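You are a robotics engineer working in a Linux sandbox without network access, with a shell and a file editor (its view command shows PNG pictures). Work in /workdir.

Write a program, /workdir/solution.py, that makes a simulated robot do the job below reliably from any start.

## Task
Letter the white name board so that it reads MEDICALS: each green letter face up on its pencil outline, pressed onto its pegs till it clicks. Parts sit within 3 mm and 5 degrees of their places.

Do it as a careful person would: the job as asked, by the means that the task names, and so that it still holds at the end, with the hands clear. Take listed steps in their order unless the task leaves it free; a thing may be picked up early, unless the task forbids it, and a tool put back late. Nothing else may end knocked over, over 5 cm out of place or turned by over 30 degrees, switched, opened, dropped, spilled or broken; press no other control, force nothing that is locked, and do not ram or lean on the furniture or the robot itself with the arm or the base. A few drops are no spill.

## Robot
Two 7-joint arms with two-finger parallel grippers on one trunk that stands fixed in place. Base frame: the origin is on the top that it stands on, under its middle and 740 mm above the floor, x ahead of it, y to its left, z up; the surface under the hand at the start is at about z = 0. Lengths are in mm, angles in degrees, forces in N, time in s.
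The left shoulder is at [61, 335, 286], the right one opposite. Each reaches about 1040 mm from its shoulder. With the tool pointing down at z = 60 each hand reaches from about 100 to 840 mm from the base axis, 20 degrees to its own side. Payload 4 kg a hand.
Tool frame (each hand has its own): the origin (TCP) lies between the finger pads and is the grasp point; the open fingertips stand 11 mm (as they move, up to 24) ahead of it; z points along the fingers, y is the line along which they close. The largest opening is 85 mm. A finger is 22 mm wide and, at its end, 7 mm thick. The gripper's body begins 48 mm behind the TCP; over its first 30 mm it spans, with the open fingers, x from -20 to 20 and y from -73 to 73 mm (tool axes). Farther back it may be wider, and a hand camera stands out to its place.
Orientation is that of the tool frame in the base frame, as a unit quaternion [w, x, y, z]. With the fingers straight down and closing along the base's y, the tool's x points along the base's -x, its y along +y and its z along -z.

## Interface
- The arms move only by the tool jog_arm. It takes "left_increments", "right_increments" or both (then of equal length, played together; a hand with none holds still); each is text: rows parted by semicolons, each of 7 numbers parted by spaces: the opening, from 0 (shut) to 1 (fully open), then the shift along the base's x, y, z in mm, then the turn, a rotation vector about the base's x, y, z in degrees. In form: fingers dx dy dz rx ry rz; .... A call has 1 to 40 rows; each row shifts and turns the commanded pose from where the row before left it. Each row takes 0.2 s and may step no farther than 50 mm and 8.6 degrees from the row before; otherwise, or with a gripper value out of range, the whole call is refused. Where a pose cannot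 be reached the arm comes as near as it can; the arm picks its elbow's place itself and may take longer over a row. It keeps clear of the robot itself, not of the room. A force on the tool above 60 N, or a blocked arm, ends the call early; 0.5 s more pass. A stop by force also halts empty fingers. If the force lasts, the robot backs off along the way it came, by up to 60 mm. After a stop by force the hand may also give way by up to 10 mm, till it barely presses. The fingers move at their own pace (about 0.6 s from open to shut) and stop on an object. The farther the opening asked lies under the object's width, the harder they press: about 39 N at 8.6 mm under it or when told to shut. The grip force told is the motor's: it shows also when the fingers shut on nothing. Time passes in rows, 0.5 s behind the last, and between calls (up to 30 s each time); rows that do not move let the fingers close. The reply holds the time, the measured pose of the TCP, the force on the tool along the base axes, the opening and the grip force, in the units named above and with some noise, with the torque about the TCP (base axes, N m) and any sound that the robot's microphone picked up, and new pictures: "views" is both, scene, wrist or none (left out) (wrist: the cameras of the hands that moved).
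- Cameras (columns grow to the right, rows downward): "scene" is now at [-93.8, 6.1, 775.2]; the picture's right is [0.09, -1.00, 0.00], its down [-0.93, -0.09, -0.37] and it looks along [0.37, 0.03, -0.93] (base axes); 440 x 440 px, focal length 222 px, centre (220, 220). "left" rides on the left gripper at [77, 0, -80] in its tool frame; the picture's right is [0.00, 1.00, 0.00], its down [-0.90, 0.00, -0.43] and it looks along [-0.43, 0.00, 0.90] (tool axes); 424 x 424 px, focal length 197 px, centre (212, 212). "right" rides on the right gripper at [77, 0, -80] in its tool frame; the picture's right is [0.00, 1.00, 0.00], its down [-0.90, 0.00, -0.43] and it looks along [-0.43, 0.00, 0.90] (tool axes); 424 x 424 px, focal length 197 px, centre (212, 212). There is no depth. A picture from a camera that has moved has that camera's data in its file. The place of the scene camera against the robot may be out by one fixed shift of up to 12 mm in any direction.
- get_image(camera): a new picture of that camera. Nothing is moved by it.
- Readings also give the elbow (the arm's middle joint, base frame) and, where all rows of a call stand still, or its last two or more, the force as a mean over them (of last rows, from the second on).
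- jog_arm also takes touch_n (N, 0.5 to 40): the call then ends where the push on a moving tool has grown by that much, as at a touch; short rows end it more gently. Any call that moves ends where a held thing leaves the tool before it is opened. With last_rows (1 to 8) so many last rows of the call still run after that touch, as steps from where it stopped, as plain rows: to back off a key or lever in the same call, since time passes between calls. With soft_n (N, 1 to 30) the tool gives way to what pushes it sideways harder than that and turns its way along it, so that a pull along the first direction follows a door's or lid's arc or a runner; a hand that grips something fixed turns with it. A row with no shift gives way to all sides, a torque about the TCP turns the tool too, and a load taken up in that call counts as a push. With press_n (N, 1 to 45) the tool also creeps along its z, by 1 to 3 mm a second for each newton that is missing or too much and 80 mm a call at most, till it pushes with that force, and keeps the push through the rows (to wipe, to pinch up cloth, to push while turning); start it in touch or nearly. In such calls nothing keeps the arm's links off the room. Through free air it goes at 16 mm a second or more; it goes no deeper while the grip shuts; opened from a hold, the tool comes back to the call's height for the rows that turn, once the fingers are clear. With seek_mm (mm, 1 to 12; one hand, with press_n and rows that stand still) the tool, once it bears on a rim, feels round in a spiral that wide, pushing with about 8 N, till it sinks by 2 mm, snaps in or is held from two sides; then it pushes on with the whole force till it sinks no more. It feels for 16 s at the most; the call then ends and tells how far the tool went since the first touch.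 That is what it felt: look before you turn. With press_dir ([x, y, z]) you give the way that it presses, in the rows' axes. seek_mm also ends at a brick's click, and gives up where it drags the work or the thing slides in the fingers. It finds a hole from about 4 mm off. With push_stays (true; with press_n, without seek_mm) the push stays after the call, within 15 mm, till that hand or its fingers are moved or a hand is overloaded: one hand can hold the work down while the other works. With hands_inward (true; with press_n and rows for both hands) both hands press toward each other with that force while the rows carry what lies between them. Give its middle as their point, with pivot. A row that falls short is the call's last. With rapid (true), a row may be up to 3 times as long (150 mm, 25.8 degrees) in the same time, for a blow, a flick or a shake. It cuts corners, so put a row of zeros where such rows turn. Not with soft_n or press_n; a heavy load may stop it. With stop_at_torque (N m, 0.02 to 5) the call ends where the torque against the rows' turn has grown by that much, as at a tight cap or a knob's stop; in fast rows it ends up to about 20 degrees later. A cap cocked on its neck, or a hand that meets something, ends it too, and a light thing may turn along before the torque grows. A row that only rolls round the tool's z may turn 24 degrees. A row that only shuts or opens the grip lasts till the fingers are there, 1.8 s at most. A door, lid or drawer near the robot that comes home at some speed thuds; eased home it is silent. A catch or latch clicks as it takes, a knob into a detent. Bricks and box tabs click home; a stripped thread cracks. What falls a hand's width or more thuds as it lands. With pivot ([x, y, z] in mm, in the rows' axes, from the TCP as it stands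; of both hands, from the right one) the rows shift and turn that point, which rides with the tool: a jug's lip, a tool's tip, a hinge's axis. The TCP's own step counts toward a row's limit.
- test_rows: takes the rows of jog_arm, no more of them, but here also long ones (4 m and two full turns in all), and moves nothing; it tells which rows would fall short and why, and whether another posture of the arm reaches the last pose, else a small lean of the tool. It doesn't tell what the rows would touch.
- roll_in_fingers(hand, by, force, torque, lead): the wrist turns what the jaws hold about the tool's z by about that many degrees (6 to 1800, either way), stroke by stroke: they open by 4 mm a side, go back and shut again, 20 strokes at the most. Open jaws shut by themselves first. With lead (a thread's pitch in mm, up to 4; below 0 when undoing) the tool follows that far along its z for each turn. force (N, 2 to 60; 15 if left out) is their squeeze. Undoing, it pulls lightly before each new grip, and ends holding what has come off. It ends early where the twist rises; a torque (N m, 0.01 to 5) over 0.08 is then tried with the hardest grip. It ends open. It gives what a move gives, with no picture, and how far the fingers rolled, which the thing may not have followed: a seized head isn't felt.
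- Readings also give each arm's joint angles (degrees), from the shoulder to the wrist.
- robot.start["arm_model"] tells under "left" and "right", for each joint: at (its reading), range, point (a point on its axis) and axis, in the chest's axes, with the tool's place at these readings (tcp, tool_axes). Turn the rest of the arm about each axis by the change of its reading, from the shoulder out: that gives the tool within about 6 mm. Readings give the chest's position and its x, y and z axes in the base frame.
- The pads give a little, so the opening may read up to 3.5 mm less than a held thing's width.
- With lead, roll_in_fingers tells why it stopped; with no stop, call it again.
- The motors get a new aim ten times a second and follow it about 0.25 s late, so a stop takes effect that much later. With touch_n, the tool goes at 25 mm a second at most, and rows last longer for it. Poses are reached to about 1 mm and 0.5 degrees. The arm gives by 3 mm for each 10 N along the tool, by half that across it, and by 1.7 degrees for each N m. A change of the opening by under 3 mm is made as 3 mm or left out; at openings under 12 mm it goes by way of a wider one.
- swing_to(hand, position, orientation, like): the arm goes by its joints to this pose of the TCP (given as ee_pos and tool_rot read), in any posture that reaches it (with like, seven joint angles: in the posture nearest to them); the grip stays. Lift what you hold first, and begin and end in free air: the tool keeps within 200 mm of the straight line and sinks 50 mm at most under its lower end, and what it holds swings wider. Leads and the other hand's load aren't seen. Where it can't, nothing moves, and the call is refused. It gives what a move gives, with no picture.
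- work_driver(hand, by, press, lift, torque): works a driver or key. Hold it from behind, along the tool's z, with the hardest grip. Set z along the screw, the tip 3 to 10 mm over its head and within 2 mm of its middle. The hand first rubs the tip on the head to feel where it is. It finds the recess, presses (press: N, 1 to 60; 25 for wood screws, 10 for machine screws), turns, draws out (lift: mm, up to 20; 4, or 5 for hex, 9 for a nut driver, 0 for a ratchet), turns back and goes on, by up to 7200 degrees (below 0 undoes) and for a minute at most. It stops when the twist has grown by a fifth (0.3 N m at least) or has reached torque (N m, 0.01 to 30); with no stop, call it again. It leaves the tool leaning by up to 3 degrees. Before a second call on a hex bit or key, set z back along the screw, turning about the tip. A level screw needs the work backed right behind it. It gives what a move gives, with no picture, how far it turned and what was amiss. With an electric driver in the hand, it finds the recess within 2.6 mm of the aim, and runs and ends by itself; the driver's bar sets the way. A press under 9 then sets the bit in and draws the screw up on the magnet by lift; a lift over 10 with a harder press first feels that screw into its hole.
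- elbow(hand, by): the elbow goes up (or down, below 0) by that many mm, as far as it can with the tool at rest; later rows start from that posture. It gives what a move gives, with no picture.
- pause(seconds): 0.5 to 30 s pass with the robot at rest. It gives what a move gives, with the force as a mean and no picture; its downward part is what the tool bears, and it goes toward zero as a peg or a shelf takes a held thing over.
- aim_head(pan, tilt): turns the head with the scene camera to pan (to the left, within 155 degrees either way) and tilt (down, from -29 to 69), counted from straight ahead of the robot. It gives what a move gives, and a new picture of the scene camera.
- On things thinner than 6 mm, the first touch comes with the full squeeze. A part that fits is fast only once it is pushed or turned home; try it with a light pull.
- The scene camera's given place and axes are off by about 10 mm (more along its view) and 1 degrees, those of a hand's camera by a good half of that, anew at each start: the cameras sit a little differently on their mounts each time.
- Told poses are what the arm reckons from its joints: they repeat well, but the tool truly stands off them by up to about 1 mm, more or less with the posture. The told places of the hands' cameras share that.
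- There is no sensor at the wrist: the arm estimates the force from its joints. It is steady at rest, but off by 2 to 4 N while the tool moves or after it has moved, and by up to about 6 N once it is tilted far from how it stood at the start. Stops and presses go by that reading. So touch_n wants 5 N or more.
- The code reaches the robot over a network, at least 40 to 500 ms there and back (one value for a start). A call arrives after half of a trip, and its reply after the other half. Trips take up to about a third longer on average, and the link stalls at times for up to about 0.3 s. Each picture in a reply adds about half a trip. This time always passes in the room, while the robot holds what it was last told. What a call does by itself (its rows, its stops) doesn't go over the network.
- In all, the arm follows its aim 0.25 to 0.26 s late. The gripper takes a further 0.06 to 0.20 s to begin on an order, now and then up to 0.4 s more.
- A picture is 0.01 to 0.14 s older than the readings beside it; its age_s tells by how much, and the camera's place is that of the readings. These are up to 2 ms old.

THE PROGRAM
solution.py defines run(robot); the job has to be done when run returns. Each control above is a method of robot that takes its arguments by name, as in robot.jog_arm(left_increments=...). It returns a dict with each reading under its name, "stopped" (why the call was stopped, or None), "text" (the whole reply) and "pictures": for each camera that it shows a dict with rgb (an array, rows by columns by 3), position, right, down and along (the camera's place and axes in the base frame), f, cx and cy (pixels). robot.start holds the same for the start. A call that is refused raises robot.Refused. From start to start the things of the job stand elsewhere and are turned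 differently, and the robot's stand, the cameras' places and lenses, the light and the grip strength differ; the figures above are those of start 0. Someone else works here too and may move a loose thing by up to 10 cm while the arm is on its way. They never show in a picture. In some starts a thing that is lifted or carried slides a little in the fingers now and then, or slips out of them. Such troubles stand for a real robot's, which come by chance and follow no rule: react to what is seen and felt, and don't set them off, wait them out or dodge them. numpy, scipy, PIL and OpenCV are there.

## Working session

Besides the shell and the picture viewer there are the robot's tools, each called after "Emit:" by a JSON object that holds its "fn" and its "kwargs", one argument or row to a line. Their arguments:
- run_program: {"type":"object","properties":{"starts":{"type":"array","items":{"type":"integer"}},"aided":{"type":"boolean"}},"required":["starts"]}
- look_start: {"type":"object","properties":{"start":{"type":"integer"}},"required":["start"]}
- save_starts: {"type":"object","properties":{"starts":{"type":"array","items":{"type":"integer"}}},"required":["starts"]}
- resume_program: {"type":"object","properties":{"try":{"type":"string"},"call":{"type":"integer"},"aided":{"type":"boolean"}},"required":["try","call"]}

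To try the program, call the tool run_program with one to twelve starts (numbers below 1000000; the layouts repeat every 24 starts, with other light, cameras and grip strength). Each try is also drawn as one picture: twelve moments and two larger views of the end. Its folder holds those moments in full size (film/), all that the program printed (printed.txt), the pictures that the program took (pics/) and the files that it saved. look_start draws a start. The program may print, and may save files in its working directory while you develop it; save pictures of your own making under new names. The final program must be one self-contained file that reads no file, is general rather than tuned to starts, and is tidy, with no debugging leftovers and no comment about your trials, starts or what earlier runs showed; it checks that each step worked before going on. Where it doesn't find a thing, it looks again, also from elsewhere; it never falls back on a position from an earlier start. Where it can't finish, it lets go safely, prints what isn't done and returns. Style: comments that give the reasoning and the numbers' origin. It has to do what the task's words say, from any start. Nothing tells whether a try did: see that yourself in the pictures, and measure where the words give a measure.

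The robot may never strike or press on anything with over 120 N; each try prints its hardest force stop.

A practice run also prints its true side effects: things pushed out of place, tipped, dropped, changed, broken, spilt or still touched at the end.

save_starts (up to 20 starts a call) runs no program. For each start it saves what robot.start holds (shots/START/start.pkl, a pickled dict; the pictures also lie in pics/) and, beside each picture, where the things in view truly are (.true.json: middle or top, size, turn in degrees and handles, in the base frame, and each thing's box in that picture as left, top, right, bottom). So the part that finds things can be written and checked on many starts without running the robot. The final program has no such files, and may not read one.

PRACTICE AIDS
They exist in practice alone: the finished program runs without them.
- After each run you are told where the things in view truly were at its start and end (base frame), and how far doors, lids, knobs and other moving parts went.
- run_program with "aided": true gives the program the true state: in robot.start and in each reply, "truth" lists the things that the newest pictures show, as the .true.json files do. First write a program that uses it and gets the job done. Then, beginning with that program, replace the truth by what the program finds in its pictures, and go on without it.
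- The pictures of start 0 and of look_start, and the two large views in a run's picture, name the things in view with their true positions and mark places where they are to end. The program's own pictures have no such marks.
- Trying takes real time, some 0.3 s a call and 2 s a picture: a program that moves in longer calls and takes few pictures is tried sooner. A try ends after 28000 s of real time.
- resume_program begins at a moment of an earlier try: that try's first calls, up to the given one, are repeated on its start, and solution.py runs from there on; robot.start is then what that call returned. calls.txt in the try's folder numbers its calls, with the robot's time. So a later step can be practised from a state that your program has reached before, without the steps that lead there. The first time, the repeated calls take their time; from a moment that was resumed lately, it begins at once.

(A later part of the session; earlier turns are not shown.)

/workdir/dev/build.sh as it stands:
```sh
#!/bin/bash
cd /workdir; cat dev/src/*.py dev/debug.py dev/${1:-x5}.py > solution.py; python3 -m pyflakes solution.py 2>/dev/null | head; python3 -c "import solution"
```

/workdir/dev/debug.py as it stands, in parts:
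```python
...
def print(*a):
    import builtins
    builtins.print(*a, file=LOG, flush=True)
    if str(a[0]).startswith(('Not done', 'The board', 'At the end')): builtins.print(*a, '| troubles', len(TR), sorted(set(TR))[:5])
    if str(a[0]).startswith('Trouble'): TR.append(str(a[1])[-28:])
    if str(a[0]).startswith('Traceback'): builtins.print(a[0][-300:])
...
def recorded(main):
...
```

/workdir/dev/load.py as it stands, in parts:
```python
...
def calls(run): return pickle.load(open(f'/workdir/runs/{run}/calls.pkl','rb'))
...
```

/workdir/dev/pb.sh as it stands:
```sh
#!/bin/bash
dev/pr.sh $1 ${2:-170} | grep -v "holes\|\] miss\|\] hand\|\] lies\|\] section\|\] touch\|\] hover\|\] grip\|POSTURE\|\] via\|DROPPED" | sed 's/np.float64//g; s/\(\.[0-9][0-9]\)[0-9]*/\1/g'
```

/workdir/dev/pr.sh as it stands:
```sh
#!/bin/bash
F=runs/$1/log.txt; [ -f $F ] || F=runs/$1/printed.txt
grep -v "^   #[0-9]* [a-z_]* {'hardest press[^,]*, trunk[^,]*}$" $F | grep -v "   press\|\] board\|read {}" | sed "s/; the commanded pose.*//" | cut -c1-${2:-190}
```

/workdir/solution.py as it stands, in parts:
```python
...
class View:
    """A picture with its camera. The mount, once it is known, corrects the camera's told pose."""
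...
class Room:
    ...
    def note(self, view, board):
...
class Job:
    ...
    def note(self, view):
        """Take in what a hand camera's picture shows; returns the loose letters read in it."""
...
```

```bash
cd /workdir; dev/pb.sh 036_start305 150 | head -50; echo; sed -n 70,90p runs/036_start305/calls.txt | cut -c1-140; cat dev/debug.py | head -70
```

```text
[5 t17] leads [[278.0, -605.0], [424.0, -215.0], [674.0, -176.0], [531.0, -35.0], [437.0, -16.0], [354.0, 4.0], [373.0, 110.0], [525.0, 194.0], [331.0
[7 t23] BOARD [-9.72 -9.88 -4.12 -0.19  0.04 -0.35]
[11 t35] calibrated left [-0.52  1.88 -3.54 -0.03 -0.12 -0.21] [176.31 -14.3   18.     0.     0.   -81.22] 0.21
[11 t35] read {'I': ([419.7, -35.4, 6.2], 90), 'C': ([340.3, -8.9, 0.0], 0)}
[13 t42] read {'D': ([514.7, -51.6, 0.0], 0), 'I': ([419.1, -34.0, 6.2], 90), 'C': ([340.6, -7.9, 0.0], 0)}
[13 t42] PLAN I left 0.02 Grip(x=0, y=0, heading=0, width=54, pressing=inf) False tilt 60
[16 t49] read {'D': ([515.1, -50.6, 0.0], 0), 'I': ([420.3, -33.8, 6.2], 90), 'C': ([342.1, -6.7, 0.0], 0)}
[19 t57] spot [525.  75.   0.] 0.0
   DROP at [493.7, -151.2, 176.2]
Trouble: the left hand lost its letter
[27 t78] read {'E': ([407.0, -226.9, 0.0], 0), 'I': ([466.9, -158.1, 0.0], 0)}
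[27 t78] PLAN D left 0.27 Grip(x=-7, y=0, heading=0, width=54, pressing=0) True tilt 0
[30 t84] read {'D': ([514.0, -50.5, 0.0], 0)}
   DROP at [148.0, 40.2, 95.3]
Trouble: the left hand lost its letter
[38 t104] read {'C': ([340.1, -9.7, 0.0], 0), 'A': ([356.8, 94.0, 0.0], 0)}
[43 t113] face touch D [ 0.87 -0.03  0.99 -0.23  0.22 -0.17] 2.3
   #46 jog_arm {'heard': 'snap'}
[50 t123] PLAN I left 0.63 Grip(x=0, y=0, heading=180, width=54, pressing=0) True tilt 0
[53 t129] read {'I': ([467.9, -158.2, 0.0], 0)}
   DROP at [249.7, -122.5, 97.4]
Trouble: the left hand lost its letter
[61 t149] read {'E': ([407.6, -228.6, 0.0], 0)}
[63 t155] read {'I': ([324.2, -88.7, 6.2], 90)}
[63 t155] PLAN I left 0.3 Grip(x=0, y=0, heading=0, width=54, pressing=inf) False tilt 60
[66 t162] read {'I': ([324.4, -89.1, 6.2], 90)}
[69 t169] spot [500. -25.   0.] -59.99
   DROP at [572.4, -32.2, 105.4]
Trouble: the left hand lost its letter
[75 t185] read {'I': ([623.3, -30.0, 6.2], 90)}
[75 t185] PLAN C left 0.9 Grip(x=2.5, y=0, heading=0, width=54, pressing=0) True tilt 0
[78 t196] read {'C': ([340.9, -7.2, 0.0], 0), 'A': ([357.7, 96.6, 0.0], 0)}
   #82 swing_to {'stopped': 'stopped (left hand): the held thing left the tool
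Trouble: the left hand lost its letter
[86 t216] read {'C': ([207.3, -40.6, 18.0], 0)}
[86 t216] PLAN C left 0.79 Grip(x=2.5, y=0, heading=0, width=54, pressing=0) True tilt 0
[89 t220] read {'C': ([207.5, -40.5, 18.0], 0)}
   DROP at [169.2, -53.5, 100.5]
Trouble: the left hand lost its letter
[100 t248] BOARD [-4.36  0.67  2.73 -0.27 -0.    0.59]
[102 t253] BOARD [ 3.23 -3.33  3.82 -0.5  -0.2  -0.07]
[104 t260] BOARD [-0.63  7.44  3.9   0.35  0.31  0.03]
[104 t260] calibrated right [ 4.46 -0.41  2.43  0.4  -0.06  0.72] [176.45 -13.94  18.     0.     0.   -81.34] 0.30
[104 t260] read {'A': ([357.4, 94.7, 0.0], 0)}
[109 t274] face touch C [ 0.23  0.58  1.29 -0.02  0.07 -0.06] 2.2
   #112 jog_arm {'heard': 'snap'}
[116 t283] PLAN I right 0.02 Grip(x=0, y=0, heading=0, width=54, pressing=inf) False tilt 60
[122 t297] read {'I': ([626.7, -50.2, 6.2], 90)}
[122 t297] PLAN I right 0.0 Grip(x=0, y=0, heading=0, width=54, pressing=inf) False tilt 60
Trouble: the right hand didn't get where it was sent

70 160.2 s swing_to
71 161.8 s jog_arm
72 161.9 s get_image
73 166.0 s jog_arm
74 167.6 s jog_arm
75 169.4 s jog_arm
76 171.6 s jog_arm
77 175.9 s swing_to
78 177.0 s jog_arm
79 178.8 s jog_arm
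80 180.2 s jog_arm
81 183.1 s swing_to
82 185.1 s jog_arm
83 185.2 s get_image
84 194.0 s swing_to
85 195.7 s jog_arm
86 195.8 s get_image
87 200.2 s jog_arm
88 201.9 s jog_arm
89 203.7 s jog_arm
90 209.6 s swing_to


# ================= development only =================
import pickle, traceback
np.set_printoptions(precision=2, suppress=True, linewidth=200)
class Rec:
    def __init__(s, robot):
        s._r = robot; s.start = robot.start; s.Refused = robot.Refused; s.calls = [('start', {}, robot.start)]; s.t = 0; s.truth = {}
    def __getattr__(s, name):
        def call(**kw):
            try:
                r = getattr(s._r, name)(**kw)
            except s._r.Refused as e:
                print('   REFUSED', name, e, kw.get('position')); s.calls.append((name, kw, str(e))); raise
            s.calls.append((name, kw, r)); s.t = r.get('t', s.t)
            odd = {k: v for k, v in r.items() if not k.startswith(("left", "right", 'chest', 'head', 'pictures', 'text', 'taken', 'truth', 'stopped in', 'stopped (', 'stops so')) and k != 't' and v}
            if 'changed by as much' in (odd.get('stopped') or ''): odd['stopped'] = 'touch'
            if odd and odd != {'stopped': 'touch'}: print('   #%d' % (len(s.calls) - 1), name, odd)
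            if name == 'swing_to':
                q = np.array(r[kw['hand'] + '_joint angles'])
                if np.abs(q - kw['like']).max() > 10: print('   POSTURE', q, np.array(kw['like']))
            for t in r.get('truth') or []: s.truth[t['name']] = t
            return r
        return call
REC = None
LOG = None
def print(*a):
    import builtins
    builtins.print(*a, file=LOG, flush=True)
    if str(a[0]).startswith(('Not done', 'The board', 'At the end')): builtins.print(*a, '| troubles', len(TR), sorted(set(TR))[:5])
    if str(a[0]).startswith('Trouble'): TR.append(str(a[1])[-28:])
    if str(a[0]).startswith('Traceback'): builtins.print(a[0][-300:])
TR = []
def log(*a):
    if REC is not None: print('[%d t%.0f]' % (len(REC.calls) - 1, REC.t), *[np.array(x) if isinstance(x, tuple) and x and isinstance(x[0], (float, np.floating)) and not hasattr(x, '_fields') else x for x in a])
def recorded(main):
    def run(robot):
        global REC, LOG
        LOG = open('log.txt', 'w')
        REC = Rec(robot)
        try:
            main(REC)
        except Exception:
            print(traceback.format_exc())
        finally:
            pickle.dump(REC.calls, open('calls.pkl', 'wb'))
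    return run
```

```bash
cd /workdir; python3 - <<'E'
import pickle
c=pickle.load(open('runs/036_start305/calls.pkl','rb'))
pickle.dump(c[0][2],open('dev/first.pkl','wb'))
E
cat > dev/x7.py <<'E'
_survey = Job.survey
def survey(self):
    if self.surveys == 0:
        first = pickle.load(open('/workdir/dev/first.pkl', 'rb'))
        for camera in first['pictures']: self.room.note(View(first, camera), None)
        self.seated = set('D'); self.pressed = set('D')
    _survey(self)
    if self.surveys == 1:
        p = np.array([572.0, -32, 10])
        self.released['I'] = p
        self.greenery = [g for g in self.greenery if norm(g - (625, -38, 10)) > 50]
Job.survey = survey
run = recorded(run)
E
cp solution.py dev/final_prev.py; dev/build.sh x7; ls runs/036_start305; grep -n "" runs/036_start305/calls.txt | sed -n 78,86p
```

```text
calls.pkl
calls.txt
film
film.png
log.txt
pics
printed.txt
solution.py
78:78 177.0 s jog_arm
79:79 178.8 s jog_arm
80:80 180.2 s jog_arm
81:81 183.1 s swing_to
82:82 185.1 s jog_arm
83:83 185.2 s get_image
84:84 194.0 s swing_to
85:85 195.7 s jog_arm
86:86 195.8 s get_image
```

Emit:
{"fn": "resume_program", "kwargs": {
  "try": "036_start305",
  "call": 83
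}}

```text
start 305: the program ran to its end; ended at 686 s after 246 calls; force stops 0; side effects: none; picture: runs/037_start305/film.png
truly, at the start (base frame, mm): name board middle [177.0, -14.0, 13.0], turned -81.0 degrees; letter m middle [512.0, 180.0, 8.0], turned -165.0 degrees; letter e middle [408.0, -227.0, 8.0], turned -61.0 degrees; letter d middle [515.0, -50.0, 8.0], turned -100.0 degrees; letter i middle [425.0, -28.0, 7.0], turned 45.0 degrees; letter c middle [340.0, -7.0, 8.0], turned 93.0 degrees; letter a middle [357.0, 96.0, 8.0], turned 102.0 degrees; letter l middle [330.0, 285.0, 8.0], turned -53.0 degrees; letter s middle [475.0, 358.0, 8.0], turned 109.0 degrees; cross screwdriver middle [348.0, -405.0, 15.0], turned -180.0 degrees; spring clamp middle [670.0, 181.0, 12.0], turned -110.0 degrees; insulating tape middle [660.0, -190.0, 10.0], turned 90.0 degrees; duct tape middle [640.0, 380.0, 24.0], turned 90.0 degrees; steel parts dish middle [640.0, -20.0, 21.0], turned 90.0 degrees
truly, at the end (base frame, mm): name board middle [177.0, -14.0, 13.0], turned -81.0 degrees; letter m middle [130.0, 150.0, 26.0], turned -81.0 degrees; letter e middle [139.0, 93.0, 26.0], turned -81.0 degrees; letter d middle [148.0, 40.0, 26.0], turned -81.0 degrees; letter i middle [154.0, -1.0, 26.0], turned 99.0 degrees; letter c middle [161.0, -40.0, 26.0], turned -81.0 degrees; letter a middle [169.0, -93.0, 26.0], turned -81.0 degrees; letter l middle [177.0, -144.0, 26.0], turned -81.0 degrees; letter s middle [185.0, -190.0, 26.0], turned 99.0 degrees
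The board reads MEDICALS. | troubles 2 ['A slipped out of the fingers', 'he left hand lost its letter']
```

```bash
cd /workdir; dev/pb.sh 037_start305 150 | head -70
```

```text
[5 t191] leads [[278.0, -606.0], [424.0, -214.0], [674.0, -175.0], [654.0, -27.0], [354.0, 4.0], [373.0, 110.0], [525.0, 194.0], [331.0, 298.0], [486.
[7 t196] BOARD [ -9.7  -10.33  -3.93  -0.19   0.02  -0.34]
[11 t208] calibrated left [-0.48  1.38 -3.52 -0.15 -0.15 -0.36] [176.47 -14.39  18.     0.     0.   -81.08] 0.21
[11 t208] read {'C': ([340.6, -8.7, 0.0], 0)}
[13 t214] read {'C': ([340.5, -8.1, 0.0], 0)}
[13 t214] PLAN C left 0.9 Grip(x=2.5, y=0, heading=0, width=54, pressing=0) True tilt 0
[16 t224] read {'C': ([340.5, -6.8, 0.0], 0), 'A': ([357.0, 96.9, 0.0], 0)}
   #20 swing_to {'stopped': 'stopped (left hand): the held thing left the tool
Trouble: the left hand lost its letter
[24 t244] read {'C': ([207.2, -37.6, 18.0], 0)}
[24 t244] PLAN C left 0.78 Grip(x=2.5, y=0, heading=0, width=54, pressing=0) True tilt 0
[27 t249] read {'C': ([207.3, -37.4, 18.0], 0)}
   #41 jog_arm {'heard': 'snap'}
[45 t278] PLAN A left 2.77 Grip(x=-9, y=0, heading=0, width=54, pressing=0) True tilt 0
[48 t288] read {'A': ([356.6, 96.8, 0.0], 0)}
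   #51 jog_arm {'stopped': 'stopped in row 5 (left hand): the held thing left the tool
Trouble: the A slipped out of the fingers
[56 t308] read {'A': ([357.4, 96.7, 0.0], 0), 'M': ([512.7, 179.6, 0.0], 0)}
[59 t316] BOARD [-4.21  0.75  3.28 -0.26  0.18  0.43]
[61 t320] BOARD [ 3.16 -3.21  4.   -0.5  -0.15 -0.03]
[63 t328] BOARD [-0.54  7.32  3.77  0.34  0.22  0.03]
[63 t328] calibrated right [ 3.84 -0.65  2.37  0.41  0.03  0.51] [176.63 -13.72  18.     0.     0.   -81.12] 0.22
[63 t328] read {'A': ([357.9, 96.4, 0.0], 0)}
[63 t328] PLAN M right 1.65 Grip(x=0, y=0, heading=270, width=52, pressing=0) True tilt 0
[66 t338] read {'M': ([512.2, 180.4, 0.0], 0)}
   #81 jog_arm {'heard': 'snap'}
[85 t370] PLAN A right 3.43 Grip(x=-9, y=0, heading=180, width=54, pressing=0) True tilt 0
[88 t386] read {'A': ([356.6, 97.7, 0.0], 0)}
   #102 jog_arm {'heard': 'snap'}
[109 t426] read {'L': ([330.0, 284.9, 0.0], 0), 'S': ([476.0, 357.2, 0.0], 0)}
[109 t426] PLAN S left 0.93 Grip(x=0, y=0, heading=180, width=54, pressing=0) True tilt 0
[112 t433] read {'S': ([474.9, 357.7, 0.0], 0)}
   #128 jog_arm {'heard': 'snap'}
[132 t468] PLAN L left 1.3 Grip(x=-9, y=0, heading=0, width=54, pressing=0) True tilt 0
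[135 t474] read {'L': ([329.5, 284.7, 0.0], 0)}
   #149 jog_arm {'heard': 'snap'}
[157 t514] read {'E': ([407.7, -226.7, 0.0], 0)}
[157 t514] PLAN E right 0.43 Grip(x=-2, y=0, heading=180, width=54, pressing=0) True tilt 0
[160 t522] read {'E': ([408.7, -226.7, 0.0], 0)}
   #174 jog_arm {'heard': 'snap'}
[188 t572] read {'I': ([622.3, -25.9, 6.2], 90)}
[188 t572] PLAN I right 4.53 Grip(x=0, y=0, heading=90, width=16.0, pressing=inf) False tilt 0
[192 t580] read {'I': ([617.4, -35.7, 6.2], 90)}
[197 t592] spot [521.   -93.07   6.25] -59.99
[201 t601] down [ 0.1   0.2  -0.68  0.17 -0.19  0.13]
[203 t604] PLAN I right 0.0 Grip(x=0, y=0, heading=0, width=54, pressing=inf) False tilt 60
[206 t609] read {'I': ([529.0, -87.1, 6.2], 90)}
[210 t617] spot [525. -75.   0.] 0.0
[218 t637] down [ 0.34 -0.19 -0.89  0.05 -0.27 -0.1 ]
[220 t641] PLAN I right 0.0 Grip(x=0, y=0, heading=0, width=54, pressing=0) True tilt 0
[224 t649] read {'I': ([523.9, -75.2, 0.0], 0)}
   #236 jog_arm {'heard': 'snap'}
The board reads MEDICALS.
```

View /workdir/runs/037_start305/film.png

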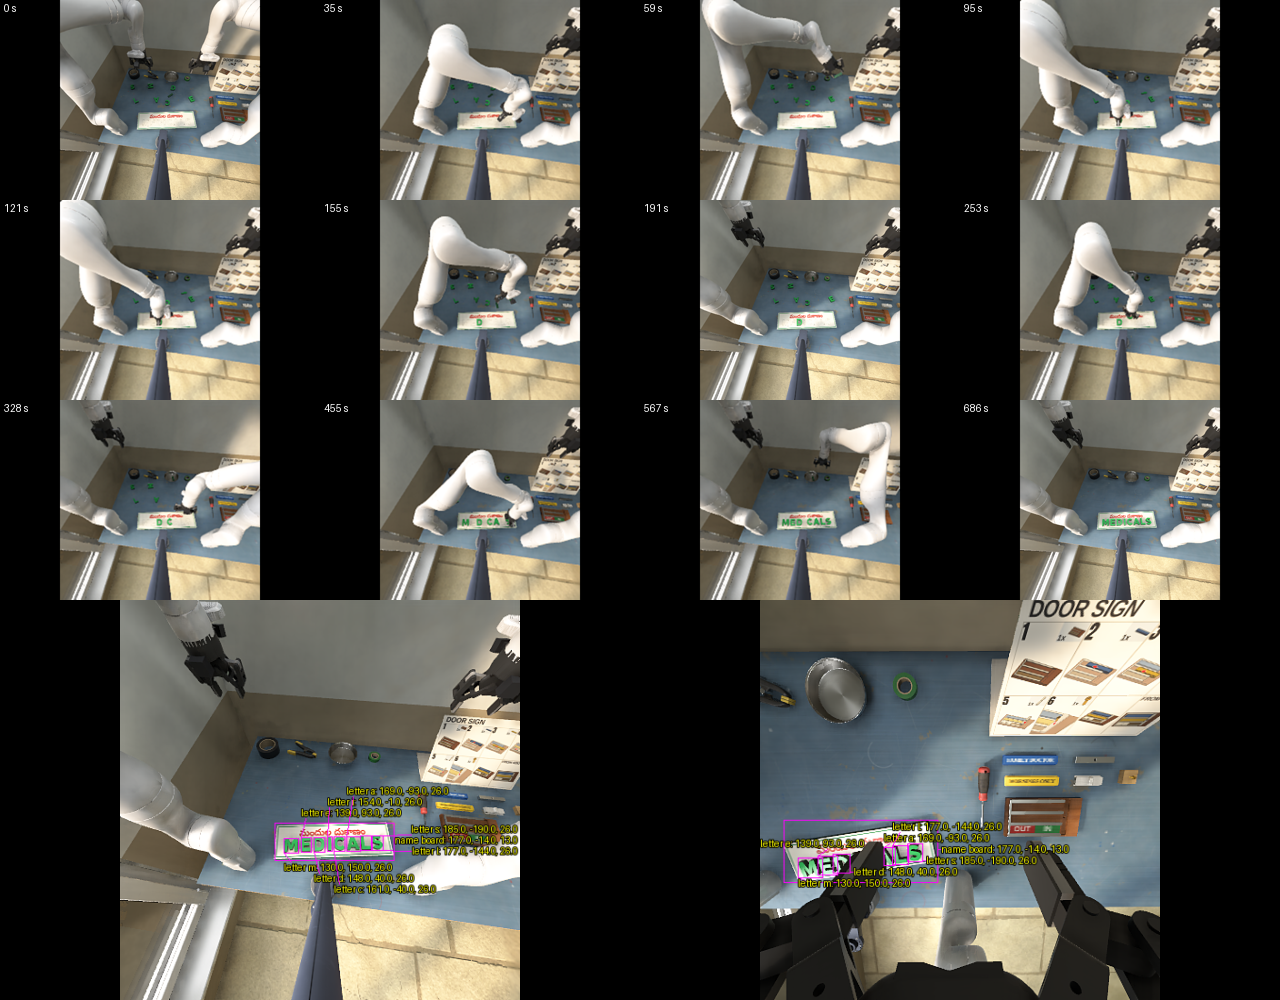

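```bash
cd /workdir; dev/pb.sh 036_start307 130 | grep -n "DROP\|snap\|PLAN I\|Trouble" | head -40; python3 - <<'E'
import pickle
c=pickle.load(open('/workdir/runs/036_start307/calls.pkl','rb'))
L=open('/workdir/runs/036_start307/calls.txt').read().split('\n')
print(len(c),len(L))
for i in (205,210,215,218,222): print(i,c[i][0],c[i][2].get('t') if isinstance(c[i][2],dict) else None)
E
```

```text
10:   #30 jog_arm {'heard': 'snap'}
13:   DROP at [133.2, -173.5, 95.5]
14:Trouble: the left hand lost its letter
19:   #66 jog_arm {'heard': 'snap'}
25:[77 t201] PLAN I right 0.09 Grip(x=0, y=0, heading=0, width=54, pressing=inf) False tilt 60
29:   #96 jog_arm {'heard': 'snap'}
32:   DROP at [179.9, 156.2, 96.0]
33:Trouble: the right hand lost its letter
37:   #130 jog_arm {'heard': 'snap'}
40:   DROP at [208.2, 142.2, 95.5]
41:Trouble: the right hand lost its letter
47:   DROP at [191.1, 131.5, 98.2]
48:Trouble: the left hand lost its letter
52:   #177 jog_arm {'heard': 'snap'}
55:   #198 jog_arm {'heard': 'snap'}
56:[202 t495] PLAN I left 2.56 Grip(x=0, y=0, heading=0, width=54, pressing=inf) False tilt 60
59:   DROP at [531.3, 1.1, 100.5]
60:Trouble: the left hand lost its letter
62:[217 t541] PLAN I left 0.0 Grip(x=0, y=0, heading=0, width=54, pressing=inf) False tilt 60
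64:[220 t548] PLAN I right 0.7 Grip(x=0, y=0, heading=0, width=54, pressing=inf) False tilt 60
66:[230 t571] PLAN I right 0.09 Grip(x=0, y=0, heading=0, width=54, pressing=inf) False tilt 60
68:[236 t585] PLAN I right 0.82 Grip(x=0, y=0, heading=0, width=54, pressing=inf) False tilt 60
69:Trouble: the right hand didn't get where it was sent
73:   DROP at [159.0, 79.1, 97.6]
74:Trouble: the left hand lost its letter
84:   #294 jog_arm {'heard': 'snap'}
86:[301 t740] PLAN I right 6.51 Grip(x=0, y=0, heading=270, width=16.0, pressing=inf) False tilt 0
88:Trouble: the right hand didn't get where it was sent
90:[309 t758] PLAN I left 20.81 Grip(x=0, y=0, heading=0, width=54, pressing=inf) False tilt 60
93:[321 t807] PLAN I right 0.17 Grip(x=0, y=0, heading=0, width=54, pressing=inf) False tilt 60
95:[331 t838] PLAN I left 0.85 Grip(x=0, y=0, heading=0, width=54, pressing=inf) False tilt 60
96:Trouble: the left hand didn't get where it was sent
104:[346 t884] PLAN I left 7.78 Grip(x=0, y=0, heading=270, width=16.0, pressing=inf) False tilt 0
105:Trouble: the left hand didn't get where it was sent
113:[360 t927] PLAN I right 21.47 Grip(x=0, y=0, heading=0, width=54, pressing=inf) False tilt 60
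122:[374 t974] PLAN I left 0.77 Grip(x=0, y=0, heading=0, width=54, pressing=inf) False tilt 60
123:Trouble: the left hand didn't get where it was sent
131:[388 t1015] PLAN I left 6.05 Grip(x=0, y=0, heading=270, width=16.0, pressing=inf) False tilt 0
132:Trouble: the left hand didn't get where it was sent
134:[402 t1055] PLAN I left 6.06 Grip(x=0, y=0, heading=180, width=54, pressing=inf) False tilt -90
705 717
205 get_image None
210 jog_arm 518.9
215 swing_to 538.4
218 swing_to 545.6
222 swing_to 554.1
```

```bash
cd /workdir; dev/pb.sh 036_start307 130 | sed -n 1,62p | grep "PLAN\|snap\|face"; sed -n 218,232p runs/036_start307/calls.txt
```

```text
[13 t45] PLAN A left 0.09 Grip(x=-9, y=0, heading=0, width=54, pressing=0) True tilt 0
   #30 jog_arm {'heard': 'snap'}
[34 t88] PLAN S left 0.56 Grip(x=0, y=0, heading=0, width=54, pressing=0) True tilt 0
[47 t126] PLAN S left 2.44 Grip(x=0, y=0, heading=180, width=54, pressing=0) True tilt 0
   #66 jog_arm {'heard': 'snap'}
[77 t201] PLAN I right 0.09 Grip(x=0, y=0, heading=0, width=54, pressing=inf) False tilt 60
[80 t214] PLAN C right 0.43 Grip(x=2.5, y=0, heading=180, width=54, pressing=0) True tilt 0
   #96 jog_arm {'heard': 'snap'}
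[100 t254] PLAN M right 1.15 Grip(x=0, y=0, heading=90, width=52, pressing=0) True tilt 0
[111 t286] PLAN M right 2.32 Grip(x=0, y=0, heading=270, width=52, pressing=0) True tilt 0
   #130 jog_arm {'heard': 'snap'}
[134 t335] PLAN E right 1.66 Grip(x=-2, y=0, heading=180, width=54, pressing=0) True tilt 0
[145 t370] PLAN E right 1.55 Grip(x=-2, y=0, heading=180, width=54, pressing=0) True tilt 0
[148 t376] PLAN E left 9.38 Grip(x=-2, y=0, heading=0, width=54, pressing=0) True tilt -10
[160 t408] PLAN E left 9.75 Grip(x=-2, y=0, heading=0, width=54, pressing=0) True tilt -20
   #177 jog_arm {'heard': 'snap'}
[181 t447] PLAN L left 2.38 Grip(x=-9, y=0, heading=180, width=54, pressing=0) True tilt -10
   #198 jog_arm {'heard': 'snap'}
[202 t495] PLAN I left 2.56 Grip(x=0, y=0, heading=0, width=54, pressing=inf) False tilt 60
[217 t541] PLAN I left 0.0 Grip(x=0, y=0, heading=0, width=54, pressing=inf) False tilt 60
218 518.9 s jog_arm
219 523.7 s swing_to
220 527.2 s swing_to
221 528.7 s jog_arm
222 530.9 s jog_arm
223 532.6 s jog_arm
224 535.5 s swing_to
225 538.4 s swing_to
226 541.0 s jog_arm
227 541.4 s get_image
228 545.6 s swing_to
229 547.7 s jog_arm
230 548.2 s get_image
231 551.2 s swing_to
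232 554.1 s swing_to
```

```bash
cd /workdir; python3 - <<'E'
import pickle
c=pickle.load(open('runs/036_start307/calls.pkl','rb'))
pickle.dump(c[0][2],open('dev/first.pkl','wb'))
E
sed -i "s/set('D')/set('ASCMEL')/g; s/572.0, -32, 10/531.0, 1, 10/; s/(625, -38, 10)/(542, 25, 10)/" dev/x7.py; cat dev/x7.py; dev/build.sh x7
```

```text
_survey = Job.survey
def survey(self):
    if self.surveys == 0:
        first = pickle.load(open('/workdir/dev/first.pkl', 'rb'))
        for camera in first['pictures']: self.room.note(View(first, camera), None)
        self.seated = set('ASCMEL'); self.pressed = set('ASCMEL')
    _survey(self)
    if self.surveys == 1:
        p = np.array([531.0, 1, 10])
        self.released['I'] = p
        self.greenery = [g for g in self.greenery if norm(g - (542, 25, 10)) > 50]
Job.survey = survey
run = recorded(run)
```

Emit:
{"fn": "resume_program", "kwargs": {
  "try": "036_start307",
  "call": 227
}}

```text
start 307: the program ran to its end; ended at 915 s after 140 calls; force stops 0; side effects: none; picture: runs/038_start307/film.png
truly, at the start (base frame, mm): name board middle [179.0, 25.0, 13.0], turned -90.0 degrees; letter m middle [322.0, 78.0, 8.0], turned -85.0 degrees; letter e middle [343.0, -145.0, 8.0], turned 11.0 degrees; letter d middle [259.0, 345.0, 8.0], turned 31.0 degrees; letter i middle [407.0, 27.0, 7.0], turned -32.0 degrees; letter c middle [335.0, -242.0, 8.0], turned -109.0 degrees; letter a middle [368.0, -51.0, 8.0], turned -84.0 degrees; letter l middle [333.0, 278.0, 8.0], turned 176.0 degrees; letter s middle [430.0, 163.0, 8.0], turned -161.0 degrees; spring clamp middle [570.0, 231.0, 12.0], turned -110.0 degrees; steel parts dish middle [540.0, 30.0, 21.0], turned 90.0 degrees; duct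 tape middle [540.0, 430.0, 24.0], turned 90.0 degrees; insulating tape middle [560.0, -140.0, 10.0], turned 90.0 degrees; cross screwdriver middle [248.0, -355.0, 15.0], turned -180.0 degrees; name slat middle [368.0, -490.0, 6.0], turned -90.0 degrees
truly, at the end (base frame, mm): name board middle [178.0, 23.0, 13.0], turned -91.0 degrees; letter m middle [161.0, 192.0, 26.0], turned -91.0 degrees; letter e middle [160.0, 134.0, 26.0], turned -91.0 degrees; letter d middle [159.0, 81.0, 26.0], turned -90.0 degrees; letter i middle [159.0, 40.0, 26.0], turned 89.0 degrees; letter c middle [158.0, 0.0, 26.0], turned -91.0 degrees; letter a middle [157.0, -54.0, 26.0], turned -91.0 degrees; letter l middle [156.0, -106.0, 26.0], turned -92.0 degrees; letter s middle [156.0, -152.0, 26.0], turned 89.0 degrees
The board reads MEDICALS. | troubles 2 ["amera doesn't find the board", "ingers didn't close on the I"]
```

```bash
cd /workdir; dev/pb.sh 038_start307 170 | head -70
```

```text
[6 t549] leads [[561.0, -144.0], [557.0, 24.0], [617.0, 62.0], [255.0, 352.0], [141.0, 265.0]]
[8 t555] BOARD None
Trouble: the hand camera doesn't find the board
[14 t567] leads [[561.0, -144.0], [557.0, 23.0], [612.0, 71.0], [255.0, 352.0], [140.0, 265.0], [170.0, 175.0], [170.0, 25.0], [170.0, -125.0]]
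[16 t573] BOARD [10.2  -1.97 -8.16  0.7  -0.   -0.56]
[18 t576] BOARD [-3.82  3.38 -9.35 -0.04  0.73 -0.04]
[20 t583] calibrated left [-0.29  8.64 -7.4   0.66  0.32 -0.46] [177.73  25.46  18.    -0.    -0.   -90.04] 0.19
[28 t602] read {'D': ([258.3, 344.1, 0.0], 0)}
[28 t602] PLAN D left 2.34 Grip(x=-7, y=0, heading=0, width=54, pressing=0) True tilt -20
[31 t607] read {'D': ([258.1, 344.0, 0.0], 0)}
   #43 jog_arm {'the left tool went since the first touch': [0.0, -1.6, 0.1]}
[43 t651] seek D [-0.03 -0.68  0.33 -0.05 -0.19  0.03] 5.4 t: 650.9
   #46 jog_arm {'heard': 'snap'}
[58 t681] BOARD [-0.29  7.57  9.83  0.04  0.62  0.26]
[60 t687] BOARD [-5.52 -5.75 10.46  0.01  0.23 -0.01]
[62 t695] BOARD [13.59  2.82 11.32 -0.22  0.24  0.1 ]
[62 t695] calibrated right [ 3.49  0.99 12.22 -0.05  0.11 -0.05] [178.51  23.6   18.    -0.    -0.   -90.69] 0.54
[70 t724] read {'I': ([546.9, 38.0, 6.2], 90)}
[70 t724] PLAN I right 5.55 Grip(x=0, y=0, heading=270, width=16.0, pressing=inf) False tilt 0
[74 t742] read {'I': ([553.7, 31.1, 6.2], 90)}
[79 t756] spot [426.39 -32.88   6.25] -260.0
[83 t775] down [ 0.2   0.3  -1.38  0.    0.    0.33]
[85 t779] PLAN I right 0.0 Grip(x=0, y=0, heading=0, width=54, pressing=inf) False tilt 60
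[88 t786] read {'I': ([432.5, -14.8, 6.2], 90)}
[88 t786] PLAN I right 0.24 Grip(x=0, y=0, heading=0, width=54, pressing=inf) False tilt 60
[92 t795] read {'I': ([432.3, -14.4, 6.2], 90)}
[95 t804] spot [475. -50.   0.] 0.0
[101 t821] down [ 0.23 -0.07  1.36 -0.19 -0.23  0.07]
[103 t825] PLAN I right 0.04 Grip(x=0, y=0, heading=0, width=54, pressing=0) True tilt 0
[107 t835] read {'I': ([474.2, -49.6, 0.0], 0)}
Trouble: the fingers didn't close on the I
[114 t859] read {'I': ([455.2, -26.7, 0.0], 0)}
[114 t859] PLAN I right 0.04 Grip(x=0, y=0, heading=0, width=54, pressing=0) True tilt 0
[117 t867] read {'I': ([455.6, -27.2, 0.0], 0)}
   #130 jog_arm {'heard': 'snap'}
The board reads MEDICALS.
```

```bash
cd /workdir; grep -v "hardest press" runs/038_start307/log.txt | sed -n '/^\[28 t602\] PLAN/,/^\[58/p' | cut -c1-170; grep -v "hardest press" runs/038_start307/log.txt | sed -n '/^\[103 t825\] PLAN/,/^\[114/p' | cut -c1-170
```

```text
[28 t602] PLAN D left 2.34 Grip(x=-7, y=0, heading=0, width=54, pressing=0) True tilt -20
[31 t607] holes D -0.0
[31 t607] read {'D': ([258.1, 344.0, 0.0], 0)}
[31 t607] hover D [-0.22 -0.14  0.    0.    0.   -0.07]
[33 t614] grip D 54.0 54
[36 t621] board [ 0.1   0.69  0.18  0.   -0.07  0.07]
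[36 t621] hand D 0.76 0.89 0.86 [ 0.  -0.  -0.6  0.   0.   0. ]
[36 t621] hand D 0.97 0.95 0.86 [ 1.85 -0.74  0.54 -0.06 -0.49  0.43]
[36 t621] miss D [  0.47   2.41 -44.27   0.46  -0.11  -0.49]
[38 t625] board [ 0.03  0.    0.18 -0.05  0.01  0.06]
[38 t625] hand D 0.83 0.96 0.82 [ 0.   -0.   -0.42  0.    0.    0.  ]
[38 t625] hand D 0.95 0.95 0.82 [-0.87 -0.83 -0.83 -1.37  0.83  1.3 ]
[38 t625] hand D 0.90 0.95 0.82 [-2.22 -0.5  -1.69 -0.58  1.46  0.34]
[38 t625] miss D [-0.52 -2.51  1.13 -1.55 -0.67 -0.37]
[40 t628] board [-0.02  0.2   0.24 -0.01  0.04 -0.05]
[40 t628] hand D 0.95 0.97 0.81 [ 0.    0.    0.38 -0.    0.    0.  ]
[40 t628] miss D [ 0.23 -0.22 -0.63  0.13  0.11 -0.04]
[42 t633] touch D [-0.13  0.92  4.53  0.12 -0.04  0.14] 0.3
   #43 jog_arm {'the left tool went since the first touch': [0.0, -1.6, 0.1]}
[43 t651] seek D [-0.03 -0.68  0.33 -0.05 -0.19  0.03] 5.4 t: 650.9
[44 t653]    press -0.2 [3.5, -0.7, 10.2] False
[45 t654]    press -0.6 [3.4, 0.3, 16.6] False
   #46 jog_arm {'heard': 'snap'}
[46 t656]    press -1.2 [4.5, 0.0, 19.5] True
[50 t662] board [-0.63 -2.07  0.49 -0.02  0.55 -1.06]
[50 t662] lies D 0.99 [-0.27 -0.58 -0.07  0.05 -0.04  1.27]
[53 t669] read {}
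[53 t669] via left 2.42 0.14 0.5 [20. -6.  0.  0.  0.  6.  0.]
   POSTURE [13.5 -2.2 13.3 79.9  0.3 90.   0.2] [-0.   -1.6   0.   79.46 -0.   90.14  0.  ]
[58 t681] BOARD [-0.29  7.57  9.83  0.04  0.62  0.26]
[103 t825] PLAN I right 0.04 Grip(x=0, y=0, heading=0, width=54, pressing=0) True tilt 0
[103 t825] via right 32.51 0.21 0.3 [  0. -24.   0.  20.   0.   4.   0.]
[107 t835] section 0.49
[107 t835] holes I -0.03
[107 t835] read {'I': ([474.2, -49.6, 0.0], 0)}
[107 t835] hover I [-0.82  0.4   0.    0.    0.    0.38]
[109 t847] grip I 24.8 54
Trouble: the fingers didn't close on the I
[114 t859] section 0.77
```

```bash
cd /workdir; cat dev/x5.py; dev/build.sh
```

```text
run = recorded(run)
```

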